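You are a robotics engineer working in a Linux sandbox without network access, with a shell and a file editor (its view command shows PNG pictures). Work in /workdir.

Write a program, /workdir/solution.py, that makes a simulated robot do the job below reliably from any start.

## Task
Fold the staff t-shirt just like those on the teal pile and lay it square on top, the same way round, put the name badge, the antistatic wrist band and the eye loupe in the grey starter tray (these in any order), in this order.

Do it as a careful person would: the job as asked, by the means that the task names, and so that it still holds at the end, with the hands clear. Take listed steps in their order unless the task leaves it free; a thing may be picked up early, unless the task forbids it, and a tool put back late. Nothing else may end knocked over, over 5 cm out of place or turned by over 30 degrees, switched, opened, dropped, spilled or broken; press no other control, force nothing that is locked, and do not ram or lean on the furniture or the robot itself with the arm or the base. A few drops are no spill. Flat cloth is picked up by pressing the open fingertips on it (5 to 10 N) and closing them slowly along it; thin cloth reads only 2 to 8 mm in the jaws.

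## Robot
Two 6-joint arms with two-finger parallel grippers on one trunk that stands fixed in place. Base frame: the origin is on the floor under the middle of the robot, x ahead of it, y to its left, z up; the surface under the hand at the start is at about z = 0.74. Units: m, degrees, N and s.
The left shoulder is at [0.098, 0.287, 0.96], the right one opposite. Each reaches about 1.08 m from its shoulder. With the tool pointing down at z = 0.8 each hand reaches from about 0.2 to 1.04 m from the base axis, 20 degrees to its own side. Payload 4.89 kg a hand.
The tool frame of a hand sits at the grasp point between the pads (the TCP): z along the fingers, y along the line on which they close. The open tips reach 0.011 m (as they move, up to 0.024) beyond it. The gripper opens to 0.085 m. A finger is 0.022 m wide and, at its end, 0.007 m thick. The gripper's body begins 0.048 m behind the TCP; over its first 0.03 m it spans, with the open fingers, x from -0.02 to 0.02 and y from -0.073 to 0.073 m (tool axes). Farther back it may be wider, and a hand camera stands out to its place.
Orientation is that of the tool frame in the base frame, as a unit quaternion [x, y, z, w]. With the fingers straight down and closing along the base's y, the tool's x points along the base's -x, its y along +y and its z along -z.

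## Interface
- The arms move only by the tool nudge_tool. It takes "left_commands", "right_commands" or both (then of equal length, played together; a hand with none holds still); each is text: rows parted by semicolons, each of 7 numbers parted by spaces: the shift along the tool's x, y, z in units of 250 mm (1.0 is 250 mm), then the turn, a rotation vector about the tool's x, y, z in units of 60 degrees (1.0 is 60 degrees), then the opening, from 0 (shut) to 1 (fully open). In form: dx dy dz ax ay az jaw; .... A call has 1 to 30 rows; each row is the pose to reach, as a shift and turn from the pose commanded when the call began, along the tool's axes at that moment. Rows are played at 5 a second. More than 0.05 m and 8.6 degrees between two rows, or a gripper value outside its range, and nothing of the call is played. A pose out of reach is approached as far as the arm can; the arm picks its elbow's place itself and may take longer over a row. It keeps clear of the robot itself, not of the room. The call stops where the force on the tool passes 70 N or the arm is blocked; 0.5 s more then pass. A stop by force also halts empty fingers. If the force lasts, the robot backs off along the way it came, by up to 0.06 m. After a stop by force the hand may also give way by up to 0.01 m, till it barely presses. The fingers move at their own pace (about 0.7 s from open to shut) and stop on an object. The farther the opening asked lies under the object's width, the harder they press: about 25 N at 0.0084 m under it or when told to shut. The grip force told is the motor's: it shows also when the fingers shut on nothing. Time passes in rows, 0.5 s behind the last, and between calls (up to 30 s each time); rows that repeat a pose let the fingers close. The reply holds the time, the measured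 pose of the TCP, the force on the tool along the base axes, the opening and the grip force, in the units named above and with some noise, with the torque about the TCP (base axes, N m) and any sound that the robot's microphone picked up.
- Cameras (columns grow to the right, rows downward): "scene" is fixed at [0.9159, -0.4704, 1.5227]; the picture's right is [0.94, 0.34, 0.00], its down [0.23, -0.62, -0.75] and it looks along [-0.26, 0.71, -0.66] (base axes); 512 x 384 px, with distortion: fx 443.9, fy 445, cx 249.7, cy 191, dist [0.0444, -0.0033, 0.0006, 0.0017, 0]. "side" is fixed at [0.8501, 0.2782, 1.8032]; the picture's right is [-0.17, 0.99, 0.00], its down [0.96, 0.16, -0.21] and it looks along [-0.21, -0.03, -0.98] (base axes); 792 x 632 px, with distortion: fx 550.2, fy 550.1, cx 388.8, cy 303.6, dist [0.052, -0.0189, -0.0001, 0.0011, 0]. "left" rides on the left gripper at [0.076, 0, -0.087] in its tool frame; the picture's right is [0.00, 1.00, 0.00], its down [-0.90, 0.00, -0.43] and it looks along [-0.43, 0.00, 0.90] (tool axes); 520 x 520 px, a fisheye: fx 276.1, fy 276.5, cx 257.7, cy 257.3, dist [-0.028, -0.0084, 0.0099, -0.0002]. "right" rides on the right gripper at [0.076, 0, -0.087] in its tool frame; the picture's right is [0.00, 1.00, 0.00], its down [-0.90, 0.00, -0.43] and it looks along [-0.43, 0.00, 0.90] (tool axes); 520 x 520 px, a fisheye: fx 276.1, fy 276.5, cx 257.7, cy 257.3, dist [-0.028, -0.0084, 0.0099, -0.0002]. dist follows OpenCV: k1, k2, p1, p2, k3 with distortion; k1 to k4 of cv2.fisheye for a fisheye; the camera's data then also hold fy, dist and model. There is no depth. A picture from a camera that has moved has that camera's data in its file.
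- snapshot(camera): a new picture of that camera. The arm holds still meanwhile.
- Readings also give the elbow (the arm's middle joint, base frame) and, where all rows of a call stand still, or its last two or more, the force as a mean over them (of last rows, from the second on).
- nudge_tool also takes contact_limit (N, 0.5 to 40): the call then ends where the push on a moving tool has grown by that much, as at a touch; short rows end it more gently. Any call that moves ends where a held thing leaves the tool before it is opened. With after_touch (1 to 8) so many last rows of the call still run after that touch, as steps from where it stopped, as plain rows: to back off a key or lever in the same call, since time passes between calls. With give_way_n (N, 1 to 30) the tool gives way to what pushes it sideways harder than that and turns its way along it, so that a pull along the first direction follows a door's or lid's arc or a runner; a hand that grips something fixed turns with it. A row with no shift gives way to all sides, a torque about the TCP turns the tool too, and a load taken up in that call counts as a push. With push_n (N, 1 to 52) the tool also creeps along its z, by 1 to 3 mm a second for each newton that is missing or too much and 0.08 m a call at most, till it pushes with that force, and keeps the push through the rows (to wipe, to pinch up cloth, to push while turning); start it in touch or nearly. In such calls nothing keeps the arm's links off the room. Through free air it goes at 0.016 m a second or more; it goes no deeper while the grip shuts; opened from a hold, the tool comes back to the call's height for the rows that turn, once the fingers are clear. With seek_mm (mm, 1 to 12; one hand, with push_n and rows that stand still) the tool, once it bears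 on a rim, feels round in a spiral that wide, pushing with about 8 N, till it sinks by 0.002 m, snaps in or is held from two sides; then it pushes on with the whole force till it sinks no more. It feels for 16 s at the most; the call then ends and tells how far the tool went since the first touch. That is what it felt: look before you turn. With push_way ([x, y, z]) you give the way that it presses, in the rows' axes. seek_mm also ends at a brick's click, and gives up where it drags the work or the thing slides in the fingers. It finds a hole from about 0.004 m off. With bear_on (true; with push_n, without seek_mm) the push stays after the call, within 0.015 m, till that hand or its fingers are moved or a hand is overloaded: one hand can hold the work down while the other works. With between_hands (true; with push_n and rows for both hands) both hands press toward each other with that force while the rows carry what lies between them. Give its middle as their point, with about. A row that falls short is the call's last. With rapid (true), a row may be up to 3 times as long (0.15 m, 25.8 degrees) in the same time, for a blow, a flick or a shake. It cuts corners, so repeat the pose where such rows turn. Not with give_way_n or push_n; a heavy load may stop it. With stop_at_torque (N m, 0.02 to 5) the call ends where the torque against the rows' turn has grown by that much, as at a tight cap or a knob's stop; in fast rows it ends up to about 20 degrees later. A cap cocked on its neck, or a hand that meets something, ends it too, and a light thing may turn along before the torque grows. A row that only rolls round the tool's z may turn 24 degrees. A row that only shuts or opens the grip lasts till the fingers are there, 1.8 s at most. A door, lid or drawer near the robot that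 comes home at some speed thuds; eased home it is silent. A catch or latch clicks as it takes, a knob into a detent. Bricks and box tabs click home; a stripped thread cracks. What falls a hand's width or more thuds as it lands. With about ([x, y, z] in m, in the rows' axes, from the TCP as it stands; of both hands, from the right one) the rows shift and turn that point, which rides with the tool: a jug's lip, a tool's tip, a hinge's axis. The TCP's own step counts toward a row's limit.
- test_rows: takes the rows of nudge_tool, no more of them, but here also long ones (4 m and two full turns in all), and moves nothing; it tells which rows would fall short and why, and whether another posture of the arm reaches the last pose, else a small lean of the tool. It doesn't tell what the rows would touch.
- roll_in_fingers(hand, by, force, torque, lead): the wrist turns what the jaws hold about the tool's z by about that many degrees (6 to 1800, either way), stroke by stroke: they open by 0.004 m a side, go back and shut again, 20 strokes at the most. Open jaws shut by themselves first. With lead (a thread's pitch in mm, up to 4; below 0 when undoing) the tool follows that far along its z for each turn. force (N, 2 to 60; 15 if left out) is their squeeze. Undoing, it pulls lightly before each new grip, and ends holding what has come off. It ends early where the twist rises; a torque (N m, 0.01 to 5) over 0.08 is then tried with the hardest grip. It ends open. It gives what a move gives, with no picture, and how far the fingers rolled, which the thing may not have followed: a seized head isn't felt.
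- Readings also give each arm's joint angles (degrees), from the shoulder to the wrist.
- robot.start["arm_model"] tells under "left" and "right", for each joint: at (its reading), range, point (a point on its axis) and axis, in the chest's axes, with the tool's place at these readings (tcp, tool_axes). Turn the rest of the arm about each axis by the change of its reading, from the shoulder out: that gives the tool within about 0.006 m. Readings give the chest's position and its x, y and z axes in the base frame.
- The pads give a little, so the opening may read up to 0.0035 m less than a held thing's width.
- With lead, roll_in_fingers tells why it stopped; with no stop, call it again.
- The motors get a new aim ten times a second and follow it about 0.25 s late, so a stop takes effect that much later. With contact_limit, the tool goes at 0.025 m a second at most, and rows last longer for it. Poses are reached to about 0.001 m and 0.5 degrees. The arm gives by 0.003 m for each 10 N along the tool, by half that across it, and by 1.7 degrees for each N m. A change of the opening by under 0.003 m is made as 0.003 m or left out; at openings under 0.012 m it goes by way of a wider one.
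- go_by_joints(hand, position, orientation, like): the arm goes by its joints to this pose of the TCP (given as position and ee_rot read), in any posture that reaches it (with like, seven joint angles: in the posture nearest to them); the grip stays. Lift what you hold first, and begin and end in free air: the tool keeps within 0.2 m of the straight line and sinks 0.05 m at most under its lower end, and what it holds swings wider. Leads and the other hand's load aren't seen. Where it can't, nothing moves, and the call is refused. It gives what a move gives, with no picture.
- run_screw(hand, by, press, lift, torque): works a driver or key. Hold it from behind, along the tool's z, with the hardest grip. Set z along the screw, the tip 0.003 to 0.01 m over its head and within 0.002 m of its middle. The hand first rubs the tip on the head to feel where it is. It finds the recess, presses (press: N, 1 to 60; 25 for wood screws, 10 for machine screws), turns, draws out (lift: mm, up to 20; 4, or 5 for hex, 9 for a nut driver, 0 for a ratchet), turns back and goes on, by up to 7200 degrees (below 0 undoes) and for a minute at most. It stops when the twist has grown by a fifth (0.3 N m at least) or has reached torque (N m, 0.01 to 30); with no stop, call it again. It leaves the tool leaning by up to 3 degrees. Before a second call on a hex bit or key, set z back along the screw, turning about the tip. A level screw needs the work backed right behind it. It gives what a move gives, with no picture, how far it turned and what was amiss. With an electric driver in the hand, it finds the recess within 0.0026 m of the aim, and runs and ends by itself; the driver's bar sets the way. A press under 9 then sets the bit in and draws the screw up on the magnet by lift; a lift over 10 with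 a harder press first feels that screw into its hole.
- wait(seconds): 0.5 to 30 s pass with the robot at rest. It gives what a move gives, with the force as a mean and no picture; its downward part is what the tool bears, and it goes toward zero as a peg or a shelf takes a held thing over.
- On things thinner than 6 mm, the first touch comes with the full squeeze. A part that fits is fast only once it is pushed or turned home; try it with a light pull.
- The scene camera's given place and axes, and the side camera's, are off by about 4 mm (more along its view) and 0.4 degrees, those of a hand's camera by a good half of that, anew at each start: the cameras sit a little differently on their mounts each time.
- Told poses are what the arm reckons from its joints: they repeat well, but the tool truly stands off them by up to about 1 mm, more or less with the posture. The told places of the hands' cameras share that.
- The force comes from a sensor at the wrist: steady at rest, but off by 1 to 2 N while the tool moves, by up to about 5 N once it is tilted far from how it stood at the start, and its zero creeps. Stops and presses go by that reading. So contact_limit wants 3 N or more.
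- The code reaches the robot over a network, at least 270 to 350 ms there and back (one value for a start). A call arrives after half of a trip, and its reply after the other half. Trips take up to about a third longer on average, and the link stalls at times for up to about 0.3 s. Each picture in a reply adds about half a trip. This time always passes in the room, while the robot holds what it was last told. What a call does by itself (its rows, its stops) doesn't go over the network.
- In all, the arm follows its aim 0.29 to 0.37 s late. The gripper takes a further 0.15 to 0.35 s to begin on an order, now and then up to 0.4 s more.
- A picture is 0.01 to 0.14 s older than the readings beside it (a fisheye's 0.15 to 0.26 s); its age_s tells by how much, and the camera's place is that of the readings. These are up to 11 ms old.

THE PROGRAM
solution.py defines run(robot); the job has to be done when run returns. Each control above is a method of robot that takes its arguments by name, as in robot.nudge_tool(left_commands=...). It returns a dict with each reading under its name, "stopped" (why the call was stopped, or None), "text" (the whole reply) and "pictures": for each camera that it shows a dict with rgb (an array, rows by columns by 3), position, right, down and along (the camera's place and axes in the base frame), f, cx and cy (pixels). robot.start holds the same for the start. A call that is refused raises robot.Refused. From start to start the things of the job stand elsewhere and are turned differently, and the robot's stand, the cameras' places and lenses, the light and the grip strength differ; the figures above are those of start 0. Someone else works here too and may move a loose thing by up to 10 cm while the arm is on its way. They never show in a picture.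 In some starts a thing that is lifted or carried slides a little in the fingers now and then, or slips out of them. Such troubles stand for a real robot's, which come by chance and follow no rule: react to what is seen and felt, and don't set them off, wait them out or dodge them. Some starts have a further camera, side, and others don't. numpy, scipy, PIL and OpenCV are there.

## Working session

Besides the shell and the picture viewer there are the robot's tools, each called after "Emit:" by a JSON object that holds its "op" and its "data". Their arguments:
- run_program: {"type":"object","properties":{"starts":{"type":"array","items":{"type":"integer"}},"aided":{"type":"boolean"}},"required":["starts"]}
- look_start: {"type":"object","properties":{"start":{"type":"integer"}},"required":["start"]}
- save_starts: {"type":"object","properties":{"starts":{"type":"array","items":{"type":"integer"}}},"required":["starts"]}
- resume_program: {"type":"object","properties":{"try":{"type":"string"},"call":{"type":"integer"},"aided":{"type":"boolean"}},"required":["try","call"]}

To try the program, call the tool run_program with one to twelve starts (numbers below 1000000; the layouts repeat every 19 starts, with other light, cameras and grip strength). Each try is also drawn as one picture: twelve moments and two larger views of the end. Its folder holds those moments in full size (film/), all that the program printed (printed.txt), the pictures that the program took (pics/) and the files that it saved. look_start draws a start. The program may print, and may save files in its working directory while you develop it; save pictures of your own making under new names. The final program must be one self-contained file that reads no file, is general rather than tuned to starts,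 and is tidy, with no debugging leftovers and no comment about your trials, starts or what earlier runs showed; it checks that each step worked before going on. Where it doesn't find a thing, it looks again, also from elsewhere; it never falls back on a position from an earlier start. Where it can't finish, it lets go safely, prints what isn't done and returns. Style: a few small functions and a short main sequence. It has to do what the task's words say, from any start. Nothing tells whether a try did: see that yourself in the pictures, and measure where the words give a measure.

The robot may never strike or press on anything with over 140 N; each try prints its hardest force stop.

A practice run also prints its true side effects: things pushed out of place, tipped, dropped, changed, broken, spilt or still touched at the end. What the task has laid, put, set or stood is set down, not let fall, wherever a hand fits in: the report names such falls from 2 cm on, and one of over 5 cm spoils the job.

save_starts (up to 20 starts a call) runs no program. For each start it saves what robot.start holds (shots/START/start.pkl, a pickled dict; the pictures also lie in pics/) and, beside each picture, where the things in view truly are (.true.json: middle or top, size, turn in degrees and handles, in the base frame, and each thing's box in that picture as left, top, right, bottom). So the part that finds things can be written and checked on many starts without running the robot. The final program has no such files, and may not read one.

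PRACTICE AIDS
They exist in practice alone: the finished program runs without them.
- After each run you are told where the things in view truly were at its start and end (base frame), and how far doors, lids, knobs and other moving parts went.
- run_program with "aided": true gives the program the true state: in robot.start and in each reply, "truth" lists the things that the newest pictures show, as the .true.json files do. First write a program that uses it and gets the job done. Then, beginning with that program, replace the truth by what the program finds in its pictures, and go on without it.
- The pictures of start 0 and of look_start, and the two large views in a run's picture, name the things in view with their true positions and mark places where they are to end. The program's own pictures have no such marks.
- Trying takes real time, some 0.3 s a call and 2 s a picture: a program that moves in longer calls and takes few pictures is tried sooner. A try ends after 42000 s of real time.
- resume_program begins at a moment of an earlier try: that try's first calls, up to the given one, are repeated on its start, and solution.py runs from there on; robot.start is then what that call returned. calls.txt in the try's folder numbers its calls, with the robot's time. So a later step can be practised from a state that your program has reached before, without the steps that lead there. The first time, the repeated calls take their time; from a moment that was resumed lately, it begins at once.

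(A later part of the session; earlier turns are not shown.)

```bash
cd /workdir; ls src dev runs | head -100; cat src/a_head.py src/dbg.py src/b_arm.py
```

```text
dev:
base0.py
base1.py
build.py
cam.py
kin.py
m1.py
mock.py
montage.py
pics.py
sheet.py
t1.py
t2.py
t3.py
t4.py

runs:
002_start1
003_start0
004_start0
005_start0
005_start2
005_start4
006_start0
006_start12
006_start15
006_start18
006_start2
006_start3
006_start5
006_start8
007_start0
007_start12
007_start15
007_start18
007_start2
007_start5
008_start0
008_start11
008_start21
008_start22
008_start31
008_start47
008_start5
008_start50
008_start56
008_start57
008_start62
008_start72
009_start0
009_start12
009_start21
009_start22
009_start24
009_start4
010_start22
011_start22

src:
a_head.py
b_arm.py
c_see.py
dbg.py
e_things.py
x1.py
x2.py
x3.py
x4.py
"""Fold the staff t-shirt onto its pile, then put the three small things in the starter tray."""
from typing import NamedTuple

import cv2
import numpy as np
from scipy import ndimage, stats
from scipy.spatial.transform import Rotation, Slerp
import time, pickle  # DBG

TABLE = 0.74          # height of the bench top
CELL = 0.002          # pixel size of the top views
SIDE = {'left': 1, 'right': -1}
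TIP = 0.024           # how far the shut fingertips reach beyond the TCP

# Half of the flat shirt's outline: (distance from its middle line, distance below the collar's tips).
NECK, COLLAR, SHOULDER = (0.077, 0.0), (0.090, 0.015), (0.207, 0.075)
CUFF_TOP, CUFF_LOW, ARMPIT, HEM = (0.357, 0.186), (0.281, 0.305), (0.235, 0.287), (0.235, 0.692)


class Trouble(Exception):
    """A step did not have the result that it should have."""


def unit(v):
    return np.asarray(v, float) / (np.linalg.norm(v) + 1e-12)


def heading(v):
    return np.degrees(np.arctan2(v[1], v[0]))


def ray(degrees):
    return np.array([np.cos(np.radians(degrees)), np.sin(np.radians(degrees))])


def wrap(degrees, period=360):
    return (degrees + period / 2) % period - period / 2


def above(xy, height):
    return np.array([xy[0], xy[1], TABLE + height])


# DBG-BEGIN
QUIET = False
T0 = time.time()
COUNT = [0]
CALLS = [0]
def log(*a):
    if not QUIET:
        print(*[np.round(x, 3).tolist() if isinstance(x, (np.ndarray, float, np.floating)) else x for x in a], flush=True)
def trace(arms, options):
    s = arms.state
    line = '   t=%.1f/%.0f ' % (s['time_s'], time.time() - T0) + ' '.join('%s%s f%s w%.1f' % (h[0], np.round(s[h + '_position'], 3).tolist(), s[h + '_ft_force'], s[h + '_grip_width'] * 1000) for h in SIDE) + ' %s %s' % (options or '', (s['stopped'] or '')[:120])
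    for t in s.get('truth') or []:
        if 'neck' in t:
            line += '\n        own %s neck %s open %s top %s' % (t['own_corners'], t['neck'], t['lies_open'], t['top_z'])
    if not QUIET:
        open('trace.txt', 'a').write(line + '\n')
def show(tag, view, mask=None, lines=(), points=()):
    im = np.clip(view.rgb - 2, 0, 255).astype(np.uint8)[..., ::-1].copy()
    im[~view.seen] //= 2
    if mask is not None:
        im[mask & ~ndimage.binary_erosion(mask)] = (0, 255, 255)
    px = lambda xy: np.rint(np.moveaxis(view.index(xy), 0, -1)[..., ::-1]).astype(np.int32)
    for line in lines:
        cv2.polylines(im, [px(np.array(line))], False, (0, 0, 255), 1)
    for p in points:
        cv2.circle(im, tuple(int(v) for v in px(np.array(p[:2]))), 3, (255, 0, 255), -1)
    COUNT[0] += 1
    cv2.imwrite('v%02d_%s.png' % (COUNT[0], tag), im[::-1, ::-1])
OUTLINE = [(0, 0.02), NECK, COLLAR, SHOULDER, CUFF_TOP, CUFF_LOW, ARMPIT, HEM]
OUTLINE = OUTLINE + [(-u, v) for u, v in OUTLINE[::-1]]
# DBG-END


# ---------------------------------------------------------------- arms

def tool(yaw=0.0, tilt=0.0, toward=0.0):
    """Fingers down, turned by yaw (0: closing along y), then tipped by tilt toward a heading."""
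    axis = np.append(ray(toward - 90), 0)
    return Rotation.from_rotvec(axis * tilt, degrees=True) * Rotation.from_euler('z', yaw, degrees=True) \
        * Rotation.from_quat([0, 1, 0, 0])


def bearing(hand, p):
    return heading([p[0] - 0.06, p[1] - 0.42 * SIDE[hand]])


def wrist(p, rot):
    return p - rot.apply([0, 0, 0.242 + TIP])


def fits(hand, p, rot):
    """Whether the arm reaches this pose and keeps within the robot's own width on the wall's side."""
    root = np.array([0.06, 0.42 * SIDE[hand], 0.96])
    z, joint = rot.apply([0, 0, 1]), wrist(p, rot) - root
    swing = heading(joint) + SIDE[hand] * np.degrees(np.arcsin(min(1, 0.134 / np.hypot(*joint[:2]))))
    ahead, across = np.append(ray(swing), 0), np.append(ray(swing + 90), 0)
    link = unit(np.cross(z, across))
    out, up = (joint - 0.1 * link) @ ahead, (joint - 0.1 * link)[2]
    span = np.hypot(out, up)
    if not 0.2 < span < 0.802:
        return False
    elbow = 0.425 * np.cos(np.arctan2(up, out) + np.arccos((span ** 2 + 0.027) / (0.85 * span)))
    roll = np.degrees(np.arctan2(rot.apply([1, 0, 0]) @ np.cross(link, z), -rot.apply([1, 0, 0]) @ link))
    return abs(roll) < 165 and root[1] + max(out * ahead[1], elbow * ahead[1]) < 0.485


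def reaching(hand, p, yaw, wish=0):
    """The tool orientation with this yaw, leaning outward as nearly as wished, in which the hand gets to p, if any."""
    for tilt in sorted(range(-30, 91, 3), key=lambda tilt: abs(tilt - wish)):
        if fits(hand, p, tool(yaw, tilt, bearing(hand, p))):
            return tool(yaw, tilt, bearing(hand, p))
    return None


def pinching(hand, p, closing, yaw_near, wrists):
    """The (yaw, orientation) with both fingertips level that gets to p and closes most nearly along a heading."""
    first = yaw_near + wrap(closing - 90 - yaw_near, 180)
    choices = [(abs(change) + 1.5 * abs(tilt) + abs(flip) / 6, first + change + flip, tilt)
               for change in range(-90, 91, 10) for flip in (-180, 0, 180)
               for tilt in range(-60, 34, 3)]    # the camera is on top for a negative tilt
    for _, yaw, tilt in sorted(choices):
        rot = tool(yaw, tilt, yaw)
        if abs(yaw - bearing(hand, p)) < 180 and fits(hand, p, rot) \
                and all(np.linalg.norm(wrist(p, rot) - other) > 0.21 for other in wrists):
            return yaw, rot
    raise Trouble('the cloth is out of reach')


class Arms:
    """The robot's two hands, moved along straight legs; a hand's place is that of its shut fingertips."""

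    def __init__(self, robot):
        self.robot, self.state = robot, robot.start
        self.jaw = {hand: min(1.0, self.width(hand) / 0.085) for hand in SIDE}
        self.jaw = {hand: 0.0 if self.state[hand + '_grasp_force'] > 3 else self.jaw[hand] for hand in SIDE}  # DBG
        self.yaw = {hand: 0.0 for hand in SIDE}

    def place(self, hand):
        return self.state[hand + '_position'] + self.rot(hand).apply([0, 0, TIP])

    def rot(self, hand):
        return Rotation.from_quat(self.state[hand + '_ee_rot'])

    def width(self, hand):
        return self.state[hand + '_grip_width']

    def picture(self, camera):
        return self.robot.snapshot(camera=camera)['pictures'][camera]

    def play(self, paths, **options):
        """Play lists of (position, orientation, opening), one per hand; returns why it stopped, if it did."""
        for first in range(0, len(next(iter(paths.values()))), 30):
            commands = {}
            for hand, path in paths.items():
                back, tcp = self.rot(hand).inv(), self.state[hand + '_position']
                rows = [[*back.apply(p - rot.apply([0, 0, TIP]) - tcp) / 0.25,
                         *(back * rot).as_rotvec(degrees=True) / 60, jaw] for p, rot, jaw in path[first:first + 30]]
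                commands[hand + '_commands'] = '; '.join(' '.join('%.5f' % v for v in row) for row in rows)
                self.jaw[hand] = rows[-1][-1]
            self.state = self.robot.nudge_tool(**commands, **options)
            trace(self, options)  # DBG
            if self.state['stopped']:
                return self.state['stopped']
        return None

    def go(self, *legs, **options):
        """Each leg gives per hand a dict of at, yaw, tilt or rot, and jaw; and perhaps its step or rows."""
        hands = [hand for hand in SIDE if any(hand in leg for leg in legs)]
        paths = {hand: [(self.place(hand), self.rot(hand), self.jaw[hand])] for hand in hands}
        for leg in legs:
            goals, rows = {}, leg.get('rows', 1)
            for hand in hands:
                aim, (p, rot, jaw) = leg.get(hand, {}), paths[hand][-1]
                self.yaw[hand] = aim.get('yaw', self.yaw[hand])
                at = np.array(aim.get('at', p), float)
                turned = aim.get('rot', rot)
                if 'at' in aim and 'rot' not in aim:
                    turned = reaching(hand, at, self.yaw[hand], aim.get('tilt', 0))
                if turned is None:
                    raise Trouble(f'{at.round(2)} is out of reach for the {hand} hand')
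                goals[hand] = at, turned, aim.get('jaw', jaw)
                rows = max(rows, np.linalg.norm(at - p) / leg.get('step', 0.044),
                           np.degrees((rot.inv() * turned).magnitude()) / 8)
            for hand, (at, turned, jaw) in goals.items():
                p, rot, _ = paths[hand][-1]
                between = Slerp([0, 1], Rotation.concatenate([rot, turned]))
                paths[hand] += [(p + (at - p) * t, between(t), jaw)
                                for t in np.linspace(0, 1, int(np.ceil(rows)) + 1)[1:]]
        stopped = self.play({hand: path[1:] for hand, path in paths.items()}, **options)
        if stopped and 'contact_limit' not in options:
            raise Trouble(stopped)
        return stopped

    def press(self, hand, force, openings):
        """Bear straight down with this force while the jaws go through these openings."""
        way = self.rot(hand).inv().apply([0, 0, -1]).round(4).tolist()
        self.play({hand: [(self.place(hand), self.rot(hand), jaw) for jaw in openings]}, push_n=force, push_way=way)

    def pinch(self, opening=0.5, **spots):
        """Pinch up flat cloth; a spot is the place on its surface and the heading along which to close."""
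        over, near, wrists = {}, {}, []
        for hand, (p, closing) in spots.items():
            yaw, rot = pinching(hand, p, closing, self.yaw[hand], wrists)
            wrists.append(wrist(p, rot))
            over[hand] = dict(at=p + [0, 0, 0.07], yaw=yaw, rot=rot, jaw=opening)
            near[hand] = dict(at=p + [0, 0, 0.002], rot=rot)
        self.go(over, {**near, 'step': 0.02})
        for hand in spots:
            self.press(hand, 7, opening * np.array([1, 1, 2 / 3, 1 / 3, 0, 0]))
        self.check(*spots)

    def check(self, *hands):
        for hand in hands:
            if self.width(hand) < 0.0006:
                raise Trouble(f'the {hand} hand holds no cloth')

    def let_go(self, *hands, opening=0.4):
        """Open the jaws and draw them straight up."""
        self.go({**{hand: dict(jaw=opening) for hand in hands}, 'rows': 3},
                {hand: dict(at=self.place(hand) + [0, 0, 0.1], rot=self.rot(hand)) for hand in hands})

    def look(self, hand, xy, height, tilt=0):
        """Take a hand over a place, and a picture from there."""
        self.go({hand: dict(at=above(xy, height), yaw=0, tilt=tilt, jaw=1), 'rows': 3})
        return self.picture(hand)
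```

```bash
cd /workdir; cat src/c_see.py
```

```text
# ---------------------------------------------------------------- seeing

def project(picture, points):
    """Pixels of base-frame points in a hand camera's fisheye picture."""
    d = points - picture['position']
    x, y, z = d @ picture['right'], d @ picture['down'], d @ picture['along']
    r = np.hypot(x, y) + 1e-9
    t = np.arctan2(r, z)
    scale = t * np.polyval([*picture['dist'][::-1], 1], t * t) / r
    return picture['cx'] + picture['f'] * x * scale, picture['cy'] + picture['fy'] * y * scale


class View:
    """A picture laid on a level plane: rows run along x and columns along y."""

    def __init__(self, picture, height=0.004, low=(0.1, -1.0), high=(1.35, 0.62), cell=CELL):
        self.picture, self.low, self.cell = picture, np.array(low), cell
        self.xy = np.stack(np.meshgrid(*[np.arange(a, b, cell) for a, b in zip(low, high)], indexing='ij'), -1)
        u, v = project(picture, np.dstack([self.xy, np.full(self.xy.shape[:2], TABLE + height)]))
        rgb = cv2.GaussianBlur(picture['rgb'].astype(np.float32), (0, 0), 0.6)
        self.rgb = cv2.remap(rgb, u.astype(np.float32), v.astype(np.float32), cv2.INTER_LINEAR) + 2
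        du, dv = (u - picture['cx']) / picture['f'], (v - picture['cy']) / picture['fy']
        self.seen = (np.hypot(du, dv) < 1.02) & (u > 2) & (u < rgb.shape[1] - 3) & (v > 2) \
            & ((dv < 0.1) | (dv < 0.45) & (np.abs(du) < 0.3))
        self.tone = self.rgb / bench_colour(picture)

    def index(self, xy):
        return np.moveaxis((np.asarray(xy) - self.low) / self.cell, -1, 0)

    def sample(self, image, xy):
        return ndimage.map_coordinates(image.astype(np.float32), self.index(xy), order=1, mode='nearest')

    def teal(self):
        red, green, blue = np.moveaxis(self.tone, -1, 0)
        return self.seen & (blue > 1.3 * red) & (blue > 1.04 * green) & (blue < 1.6 * green) & (green > 1.12 * red)

    def cloth(self, without=None):
        """The largest teal patch, with its print and its folds' shadows filled in."""
        mask = self.teal() if without is None else self.teal() & ~without
        mask = ndimage.binary_fill_holes(morph(mask, cv2.MORPH_CLOSE, 2))
        return largest(morph(mask, cv2.MORPH_OPEN, 2))

    def lettering(self, cloth):
        """Points of the white and of the yellow line of the print."""
        red, _, blue = np.moveaxis(self.tone, -1, 0)
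        inside = morph(cloth, cv2.MORPH_ERODE, 5)
        bright = inside & (red > 1.9 * np.median(red[cloth]))
        return self.xy[bright & (blue > 0.95 * red)], self.xy[bright & (blue < 0.75 * red)]


def bench_colour(picture):
    """The colour of the bright, unclipped, cream parts of a picture: its white balance and exposure."""
    rgb = cv2.blur(picture['rgb'], (5, 5))[::4, ::4].reshape(-1, 3).astype(float) + 2
    red, green, blue = rgb.T
    cream = (rgb.max(1) < 252) & (red > 0.85 * green) & (red < 1.22 * green) & (blue < 0.97 * green) & (green > 60)
    if cream.sum() < 50:
        return np.array([200.0, 190.0, 160.0])
    return np.median(rgb[cream & (green >= np.median(green[cream]))], axis=0)


def morph(mask, operation, radius):
    disc = cv2.getStructuringElement(cv2.MORPH_ELLIPSE, (2 * radius + 1,) * 2)
    return cv2.morphologyEx(mask.astype(np.uint8), operation, disc) > 0


def largest(mask):
    labels, count = ndimage.label(mask)
    return labels == 1 + np.argmax(np.bincount(labels.ravel())[1:]) if count else mask


def depth_inside(view, mask):
    """Signed distance to a mask's outline, positive inside."""
    return (ndimage.distance_transform_edt(mask) - ndimage.distance_transform_edt(~mask) - (mask - 0.5)) * view.cell


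class Frame:
    """Where a shirt lies: the point between its collar's tips, and the heading from there to its hem."""

    def __init__(self, origin, down):
        self.origin, self.down = np.array(origin, float), down
        self.axes = np.array([ray(down - 90), ray(down)])

    def world(self, uv):
        return self.origin + np.asarray(uv) @ self.axes

    def local(self, xy):
        return (np.asarray(xy) - self.origin) @ self.axes.T


def mirrored(uv):
    return -uv[0], uv[1]


def match_outline(view, cloth, blind, corners, guess, shift, turn):
    """Fit a stretch of the shirt's outline to the cloth's; returns its Frame and the mean miss."""
    points, depths = [], []
    for a, b in zip(np.array(corners[:-1]), np.array(corners[1:])):
        inward = unit([a[1] - b[1], b[0] - a[0]])
        for t in np.linspace(0, 1, int(np.linalg.norm(b - a) / 0.012) + 3)[1:-1]:
            points += [a + (b - a) * t + inward * depth for depth in (-0.008, 0.008)]
            depths += [-0.008, 0.008]
    middle = np.mean(points, axis=0)
    points, depth = np.array(points) - middle, np.where(blind, np.nan, depth_inside(view, cloth))
    centre, down, step = guess.world(middle), guess.down, 0.012
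    while step > 0.0005:
        grid = np.arange(-shift, shift + 1e-6, step)
        centres = centre + np.stack(np.meshgrid(grid, grid), -1).reshape(-1, 1, 2)
        trials = []
        for angle in down + np.arange(-turn, turn + 1e-6, step * 250):
            rows, columns = np.rint(view.index(centres + Frame((0, 0), angle).world(points))).astype(int)
            found = depth[rows.clip(0, depth.shape[0] - 1), columns.clip(0, depth.shape[1] - 1)]
            miss = np.nan_to_num(np.minimum(np.abs(found - depths), 0.02), nan=0.008).mean(1)
            trials.append((miss.min(), angle, *centres[miss.argmin(), 0]))
        miss, down, *centre = min(trials)
        shift, turn, step = step, step * 250, step / 3
    return Frame(centre - Frame((0, 0), down).world(middle), down), miss


def front_edge(view):
    """The x at which the bench top begins."""
    red, green, _ = np.moveaxis(view.tone, -1, 0)
    top = view.seen & (green > 0.6) & (red < 1.15 * green) | view.teal()
    share = (top - 0.5 * view.seen)[:, np.abs(view.xy[0, :, 1]) < 0.4].sum(1)
    return view.xy[np.convolve(share, [1] * 12 + [-1] * 12, 'same').argmax(), 0, 0]


def lobe(view, cloth):
    """A spot just inside the cloth's most protruding part, and the heading across that part."""
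    bulk = depth_inside(view, cloth) > 0.7 * depth_inside(view, cloth).max()
    out = ndimage.distance_transform_edt(~bulk) * cloth
    return tip_of(view, cloth, view.xy[np.unravel_index(out.argmax(), out.shape)])


def tip_of(view, cloth, end):
    """A spot just inside this end of the cloth, and the heading across it."""
    points = view.xy[cloth]
    inward = unit(points[np.linalg.norm(points - end, axis=1) < 0.05].mean(0) - end)
    return end + 0.018 * inward, heading(inward) + 90


def rough_pile(view, without=False):
    """The teal patch that shows the most print."""
    teal = view.teal() & ~np.asarray(without)
    labels, _ = ndimage.label(morph(ndimage.binary_fill_holes(morph(teal, cv2.MORPH_CLOSE, 2)), cv2.MORPH_OPEN, 4))
    patches = [labels == i for i in np.nonzero(np.bincount(labels.ravel()) * view.cell ** 2 > 0.03)[0] if i]
    return max(patches, key=lambda patch: len(view.lettering(patch)[0]))


def edge(frame, points, axis, sign, span):
    """Where cloth ends along one axis of a frame (the top end if sign is 1), at both ends of a span of the other."""
    local, stations = frame.local(points), np.linspace(*span, 15)
    ends = [(s, sign * np.max(sign * local[close, axis]))
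            for s in stations if (close := np.abs(local[:, 1 - axis] - s) < 0.004).any()]
    if len(ends) < 8:
        raise Trouble('an edge of the shirt is not where it should be')
    slope, offset, *_ = stats.theilslopes(*np.transpose(ends)[::-1], method='joint')
    return offset + slope * np.array(span)


class Pile:
    """The pile's top: its height, its size and a Frame at its middle that points from collar to fold."""

    def __init__(self, *pictures):
        sight = []
        for picture in pictures:
            view = View(picture, 0.04)
            middle = above(np.vstack(view.lettering(rough_pile(view))).mean(0), 0.04)
            way = unit(middle - picture['position'])
            sight.append((np.eye(3) - np.outer(way, way), middle))
        self.height = np.linalg.solve(sum(m for m, _ in sight), sum(m @ p for m, p in sight))[2] - TABLE
        self.locate(View(pictures[-1], self.height - 0.005))

    def locate(self, view, without=False):
        self.mask = rough_pile(view, without)
        white, yellow = (points.mean(0) for points in view.lettering(self.mask))
        centre, _, angle = cv2.minAreaRect(view.xy[self.mask].astype(np.float32))
        self.frame = Frame(centre, angle + 90 * round((heading(yellow - white) - angle) / 90))
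        self.size = np.ptp(self.frame.local(view.xy[self.mask]), axis=0)

    def ground(self, xy):
        """How high a hand has to stay at this place."""
        return (self.height + 0.008) * np.all(np.abs(self.frame.local(xy[:2])) < self.size / 2 + 0.04)
```

```bash
cd /workdir; cat src/x3.py; cat src/e_things.py
```

```text
import os
START = int(os.getcwd().split('start')[-1]) if 'start' in os.getcwd() else 0
V = START // 19
TWO = V % 2 == 1


def truth(arms, name='staff'):
    return next((t for t in arms.robot.start['truth'] if name in t['name']), None)


def stretch(arms, most):
    """Move the hands apart until the cloth between them is taut; returns their distance."""
    left, right = arms.place('left'), arms.place('right')
    goal = left + unit(right - left) * most
    arms.go({'right': dict(at=goal, rot=arms.rot('right'))}, contact_limit=3.5)
    return np.linalg.norm(arms.place('left') - arms.place('right'))


def survey(arms, xy, height=0.46):
    arms.go({'left': dict(at=[0.45, 0.3, 1.08], yaw=0), 'right': dict(at=above(xy, height), yaw=0, tilt=9, jaw=1)}, {'rows': 2})
    return arms.picture('right')


def slide_pile(arms, pile, goal):
    way = unit(goal - pile.frame.origin)
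    rot = tool(90, 15, heading(way))
    start, end = pile.frame.origin - way * (pile.size[0] / 2 + 0.04), goal - way * (pile.size[0] / 2 + 0.014)
    arms.go({'right': dict(at=above(start, 0.14), yaw=90, rot=rot, jaw=1)}, {'right': dict(at=above(start, -0.003), rot=rot), 'step': 0.03},
            {'right': dict(at=above(end, -0.003), rot=rot), 'step': 0.015})
    arms.go({'right': dict(at=above(end - way * 0.03, 0), rot=rot)}, {'right': dict(at=above(end - way * 0.03, 0.14), rot=rot)})


def s_lay(arms, frame, width, length, height):
    """Hang the doubled shirt from its side and lay it into this frame, its other side folded under."""
    left, right = arms.place('left'), arms.place('right')
    span = np.linalg.norm(left - right)
    turn = wrap(frame.down - heading(left - right))
    yaws = dict(arms.yaw)

    def pose(middle, z, t=1):
        way = ray(heading(left - right) + turn * t)
        return {hand: dict(at=above(middle + SIDE[hand] * way * span / 2, z), yaw=yaws[hand] + turn * t) for hand in SIDE}

    def over(u, z):
        return pose(frame.world((u, length / 2 - 0.012 - span / 2)), height + z)
    here = (left + right)[:2] / 2
    back = ray(heading(left - right) - 90)
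    rise = here + back * arms.pull
    top = frame.world((-width / 2 + 0.27, length / 2 - 0.012 - span / 2))
    legs = [{**pose(rise, 0.25, 0), 'step': 0.03}, pose(rise, 0.53 + height, 0)] + [pose(rise + (top - rise) * t, 0.53 + height, t) for t in (0.33, 0.67, 1)]
    arms.go(*legs, {'rows': 5})
    arms.check('left', 'right')
    arms.picture('scene')
    arms.go({**over(-width / 2, width + 0.005), 'step': 0.025}, {**over(width / 2 - 0.012, 0.016), 'step': 0.025})
    arms.check('left', 'right')
    arms.let_go('left', 'right')


def main(robot):
    arms = Arms(robot)
    x0 = front_edge(View(arms.look('right', (0.55, -0.18), 0.5, 12), 0))
    first = arms.look('right', (x0 + 0.2, -0.18), 0.52, 12)
    view = View(first, 0.01)
    hidden = morph(rough_pile(view), cv2.MORPH_DILATE, 5)
    cloth = view.cloth(hidden)
    spot, across = lobe(view, cloth)
    pile = Pile(first, arms.look('right', view.xy[hidden].mean(0) + [0.02, 0], 0.36, 0))
    home = pile.frame.origin
    pickle.dump((x0, pile.__dict__ | {'frame': (pile.frame.origin, pile.frame.down)}, hidden), open('bench.pkl', 'wb'))
    log('V', V, 'x0', x0)
    limit = min(0.225, truth(arms, 'tray')['top'][1] - 0.12)
    hem = min(limit, home[1] + 0.14 + 0.72)
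    near = max(x0 + 0.055, 0.38)
    if hem - 0.66 < home[1] + 0.18:
        hem = min(hem, home[1] + 0.10 + 0.64)
        near = max(x0 + 0.085, 0.38)
    arms.pinch(right=(above(spot, 0.008), across))
    x = min(x0 + 0.25, 0.66)
    arms.go({'right': dict(at=[x - 0.05, -0.15, 1.1], yaw=30), 'left': dict(at=[0.45, 0.3, 1.08])}, {'right': dict(at=[x, 0.03, 1.53], tilt=72)}, {'rows': 3})
    arms.check('right')
    arms.go({'right': dict(at=[x, -0.42, 1.12], yaw=10, tilt=21), 'left': dict(at=[x - 0.02, 0.08, 1.02], yaw=0, jaw=1)})
    view = View(arms.picture('left'))
    cloth = view.cloth()
    points = view.xy[cloth]
    spot, across = tip_of(view, cloth, points[points[:, 1].argmax()])
    show('trail', view, cloth, points=[spot])
    arms.yaw['left'] = -60
    arms.pinch(left=(above(spot, 0.004), across))
    x = np.clip(x0 + 0.47, 0.77, 0.9)
    arms.go({'left': dict(at=arms.place('left') + [0, 0, 0.25])},
            {'left': dict(at=[x, 0.2, 1.23], yaw=-70, tilt=45), 'right': dict(at=[x, -0.54, 1.23], yaw=40, tilt=45)}, {'rows': 3})
    arms.check('left', 'right')
    arms.go({'left': dict(at=[x, 0.2, 1.14], tilt=45), 'right': dict(at=[x, -0.54, 1.14], tilt=45)},
            {'left': dict(at=[x - 0.39, 0.2, 0.79]), 'right': dict(at=[x - 0.39, -0.53, 0.81])})
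    arms.let_go('right')
    view = View(arms.look('right', (x - 0.17, -0.25), 0.42, 6))
    cloth = view.cloth(hidden)
    part = [mirrored(SHOULDER), mirrored(COLLAR), mirrored(NECK), (0, 0.02), NECK, COLLAR, SHOULDER, CUFF_TOP, CUFF_LOW, ARMPIT, (0.235, 0.35)]
    shirt, miss = match_outline(view, cloth, hidden | ~view.seen, part, Frame((x - 0.09, -0.41), 136), 0.12, 24)
    spot = shirt.world((0.138, 0.056))
    show('diagonal', view, cloth, [shirt.world(part)], [spot])
    arms.yaw['right'] = 90
    arms.pinch(right=(above(spot, 0.004), shirt.down + 90))
    x = min(near + 0.5, 1.03)
    arms.go({'left': dict(at=[x - 0.3, hem, 1.1], yaw=-90), 'right': dict(at=[x - 0.15, hem - 0.55, 1.05], yaw=90)},
            {'left': dict(at=[x - 0.1, hem - 0.01, 1.33], tilt=60), 'right': dict(at=[x - 0.1, hem - 0.59, 1.26], tilt=60)})
    span = stretch(arms, 0.66)
    arms.check('left', 'right')
    y = hem - 0.005 - np.sqrt((span - 0.025) ** 2 - 0.07 ** 2)

    def both(x, z, tilt):
        return {'left': dict(at=[x, hem - 0.005, z + 0.07], tilt=tilt), 'right': dict(at=[x, y, max(z, TABLE + 0.012 + pile.ground((x, y)))], tilt=tilt)}
    arms.go(both(x, 1.25, 75), {'rows': 3}, both(x - 0.02, 1.2, 75), {**both(near + 0.22, 0.98, 45), 'step': 0.035}, {**both(near, 0.755, 30), 'step': 0.03},
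            {'left': dict(at=[near + 0.08, hem - 0.01, 0.755], tilt=0), 'step': 0.02})
    shoulder = arms.place('right')[:2]
    arms.let_go('left', 'right')

    view = View(survey(arms, (x0 + 0.22, -0.2)))
    cloth = view.cloth(hidden)
    part = [COLLAR, SHOULDER, CUFF_TOP, CUFF_LOW, ARMPIT, HEM, (-0.05, HEM[1])]
    shirt, miss = match_outline(view, cloth, hidden | ~view.seen, part, Frame((near + 0.14, hem - 0.69), 90), 0.07, 12)
    crease = edge(shirt, view.xy[cloth], 0, -1, (0.14, 0.66))
    end = edge(shirt, view.xy[cloth], 1, 1, (-0.12, 0.1))
    log('span', span, 'flat', shirt.down, miss, 'crease', crease, 'end', end, 'shoulder', shirt.local(shoulder))
    corner = shirt.world((crease[1] + 0.014, end[0] - 0.016))
    goal = shirt.world((crease[0] + 0.014, 0.064))
    show('flat', view, cloth, [shirt.world(part)], [corner, goal, shoulder])
    ground = max(0, pile.ground(goal) - 0.008)
    if TWO:
        spots = {'left': corner, 'right': shirt.world((0.08, end[1] - 0.016))}
        arms.yaw.update(left=0, right=0)
        arms.pinch(**{hand: (above(p, 0.006), shirt.down) for hand, p in spots.items()})
    else:
        spots = {'right': corner}
        arms.yaw.update(right=90)
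        arms.pinch(right=(above(corner, 0.006), shirt.down + 90))
    shift = goal - corner
    arms.go({**{hand: dict(at=above(p + shift / 2, 0.3)) for hand, p in spots.items()}, 'step': 0.035},
            {**{hand: dict(at=above(p + shift, 0.025 + ground)) for hand, p in spots.items()}, 'step': 0.03})
    arms.check(*spots)
    arms.let_go(*spots)

    view = View(survey(arms, (x0 + 0.22, -0.3)), 0.008)
    cloth = view.cloth(hidden)
    crease = edge(shirt, view.xy[cloth], 0, -1, (0.14, 0.33))
    end = edge(shirt, view.xy[cloth], 1, 1, (crease[1] + 0.015, crease[1] + 0.07))
    fold = shirt.world((crease[1] + 0.014, end[0] - 0.016))
    show('double', view, cloth, [], [fold, goal])
    log('double', crease, end)
    arms.yaw.update(left=-90, right=-90)
    arms.pinch(left=(above(fold, 0.012), shirt.down + 90), right=(above(goal, 0.012 + ground), shirt.down + 90))
    arms.pull = 0.2
    park = Frame((near + 0.14, limit - 0.18), 90)
    s_lay(arms, park, 0.283, 0.365, 0)

    picture = survey(arms, (near + 0.14, park.origin[1] - 0.05), 0.4)
    view = View(picture, 0.012)
    cloth = view.cloth(hidden)
    low, high = (edge(park, view.xy[cloth], 0, sign, (-0.12, 0.16)) for sign in (-1, 1))
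    end = edge(park, view.xy[cloth], 1, 1, (low[1] + 0.02, high[1] - 0.02))
    top = edge(park, view.xy[cloth], 1, -1, (high[0] - 0.04, high[0] - 0.012))
    log('parked', low, high, end, top)
    spots = {'left': park.world((high[1] - 0.014, end[1] - 0.016)), 'right': park.world((high[0] - 0.014, top[1] + 0.018))}
    box = np.array([[1, 1], [1, -1], [-1, -1], [-1, 1], [1, 1]]) / 2
    show('parked', view, cloth, [park.world(box * [0.283, 0.365])], list(spots.values()))

    for shift in np.arange(0, 0.3, 0.01):
        if reaching('left', above(pile.frame.world((-0.145, 0.165)) + [0, shift - 0.02], 0.33), 0):
            break
    log('shift', shift, 'room', park.origin[1] - 0.19 - home[1] - 0.14)
    slide_pile(arms, pile, home + [0, shift])
    view = View(arms.look('right', home + [0.02, shift], 0.36), pile.height - 0.005)
    pile.locate(view, view.xy[..., 1] > home[1] + shift + 0.16)
    log('pile', pile.frame.origin - home, pile.frame.down, pile.size)
    show('pushed', view, pile.mask)
    arms.yaw.update(left=-90, right=-90)
    arms.pinch(**{hand: (above(p, 0.012), 0) for hand, p in spots.items()})
    arms.pull = -0.2
    s_lay(arms, Frame(pile.frame.world((0, -0.004)), pile.frame.down), 0.283, 0.365, pile.height)
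    view = View(survey(arms, pile.frame.origin - [0.02, 0], 0.38), pile.height + 0.01)
    show('laid', view, None, [pile.frame.world(box * pile.size)])
    slide_pile(arms, pile, home)
    view = View(arms.look('right', home + [0.02, 0], 0.38), pile.height + 0.01)
    show('done', view, None, [Frame(home, pile.frame.down).world(box * pile.size)])
    arms.look('right', home + [0.05, 0.3], 0.15)


def run(robot):
    try:
        main(robot)
    except Exception as e:
        import traceback
        print('FAILED', repr(e)[:200], [f.lineno for f in traceback.extract_tb(e.__traceback__)])
# ---------------------------------------------------------------- the small things

class Thing(NamedTuple):
    size: tuple       # width between the jaws, and length
    height: float     # at which its outline is seen
    contrast: float   # how much it stands out at least
    slot: tuple = ()  # its place in the tray


TRAY = Thing((0.138, 0.198), 0.03, 0.45)
THINGS = {'name badge': Thing((0.024, 0.07), 0.016, 0.4, (-0.028, -0.05)),
          'wrist band': Thing((0.056, 0.056), 0.012, 0.15, (0.012, 0.008)),
          'eye loupe': Thing((0.036, 0.036), 0.017, 0.5, (-0.008, 0.066))}


def likeness(view, name):
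    """How much each spot looks like a part of this thing, from 0 to 1."""
    red, green, blue = np.moveaxis(view.tone, -1, 0)
    mat = green > 1.3 * red
    navy = (blue > 1.7 * green) & (blue > 2 * red)
    if name == 'wrist band':
        return navy
    if name == 'eye loupe':
        dark = (green < 0.3) & ~navy & ~view.teal()
        return morph(dark, cv2.MORPH_CLOSE, int(0.014 / view.cell))
    grey = np.clip((blue / red - 1.03) / 0.08, 0, 1) * (~mat & ~navy & (green > 0.25))
    return grey


def best_place(view, score, size):
    """The Frame of the rectangle of this size whose score most exceeds that around it, and by how much."""
    half = int((np.hypot(*size) / 2 + 0.012) / view.cell)
    grid = np.stack(np.mgrid[-half:half + 1, -half:half + 1], -1) * view.cell
    trials = []
    for angle in range(0, 180, 2) if size[0] < size[1] else (0, 30, 60):
        out = (np.abs(Frame((0, 0), angle).local(grid)) - np.array(size) / 2).max(-1)
        inside, around = out <= 0, (out > 0) & (out < 0.01)
        contrast = cv2.filter2D((score * view.seen).astype(np.float32), -1, inside / inside.sum() - around / around.sum())
        contrast = ndimage.gaussian_filter(contrast, 0.002 / view.cell)
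        trials.append((contrast.max(), angle, *view.xy.reshape(-1, 2)[contrast.argmax()]))
    contrast, angle, *centre = max(trials)
    return Frame(centre, angle), contrast


def find(picture, name, low, high, cell=CELL):
    """Where a thing lies within a part of the bench, if it is there."""
    thing = THINGS.get(name, TRAY)
    view = View(picture, thing.height, low, high, cell)
    frame, contrast = best_place(view, likeness(view, name), thing.size)
    find.contrast, find.frame = contrast, frame  # DBG
    return frame if contrast > thing.contrast else None
```

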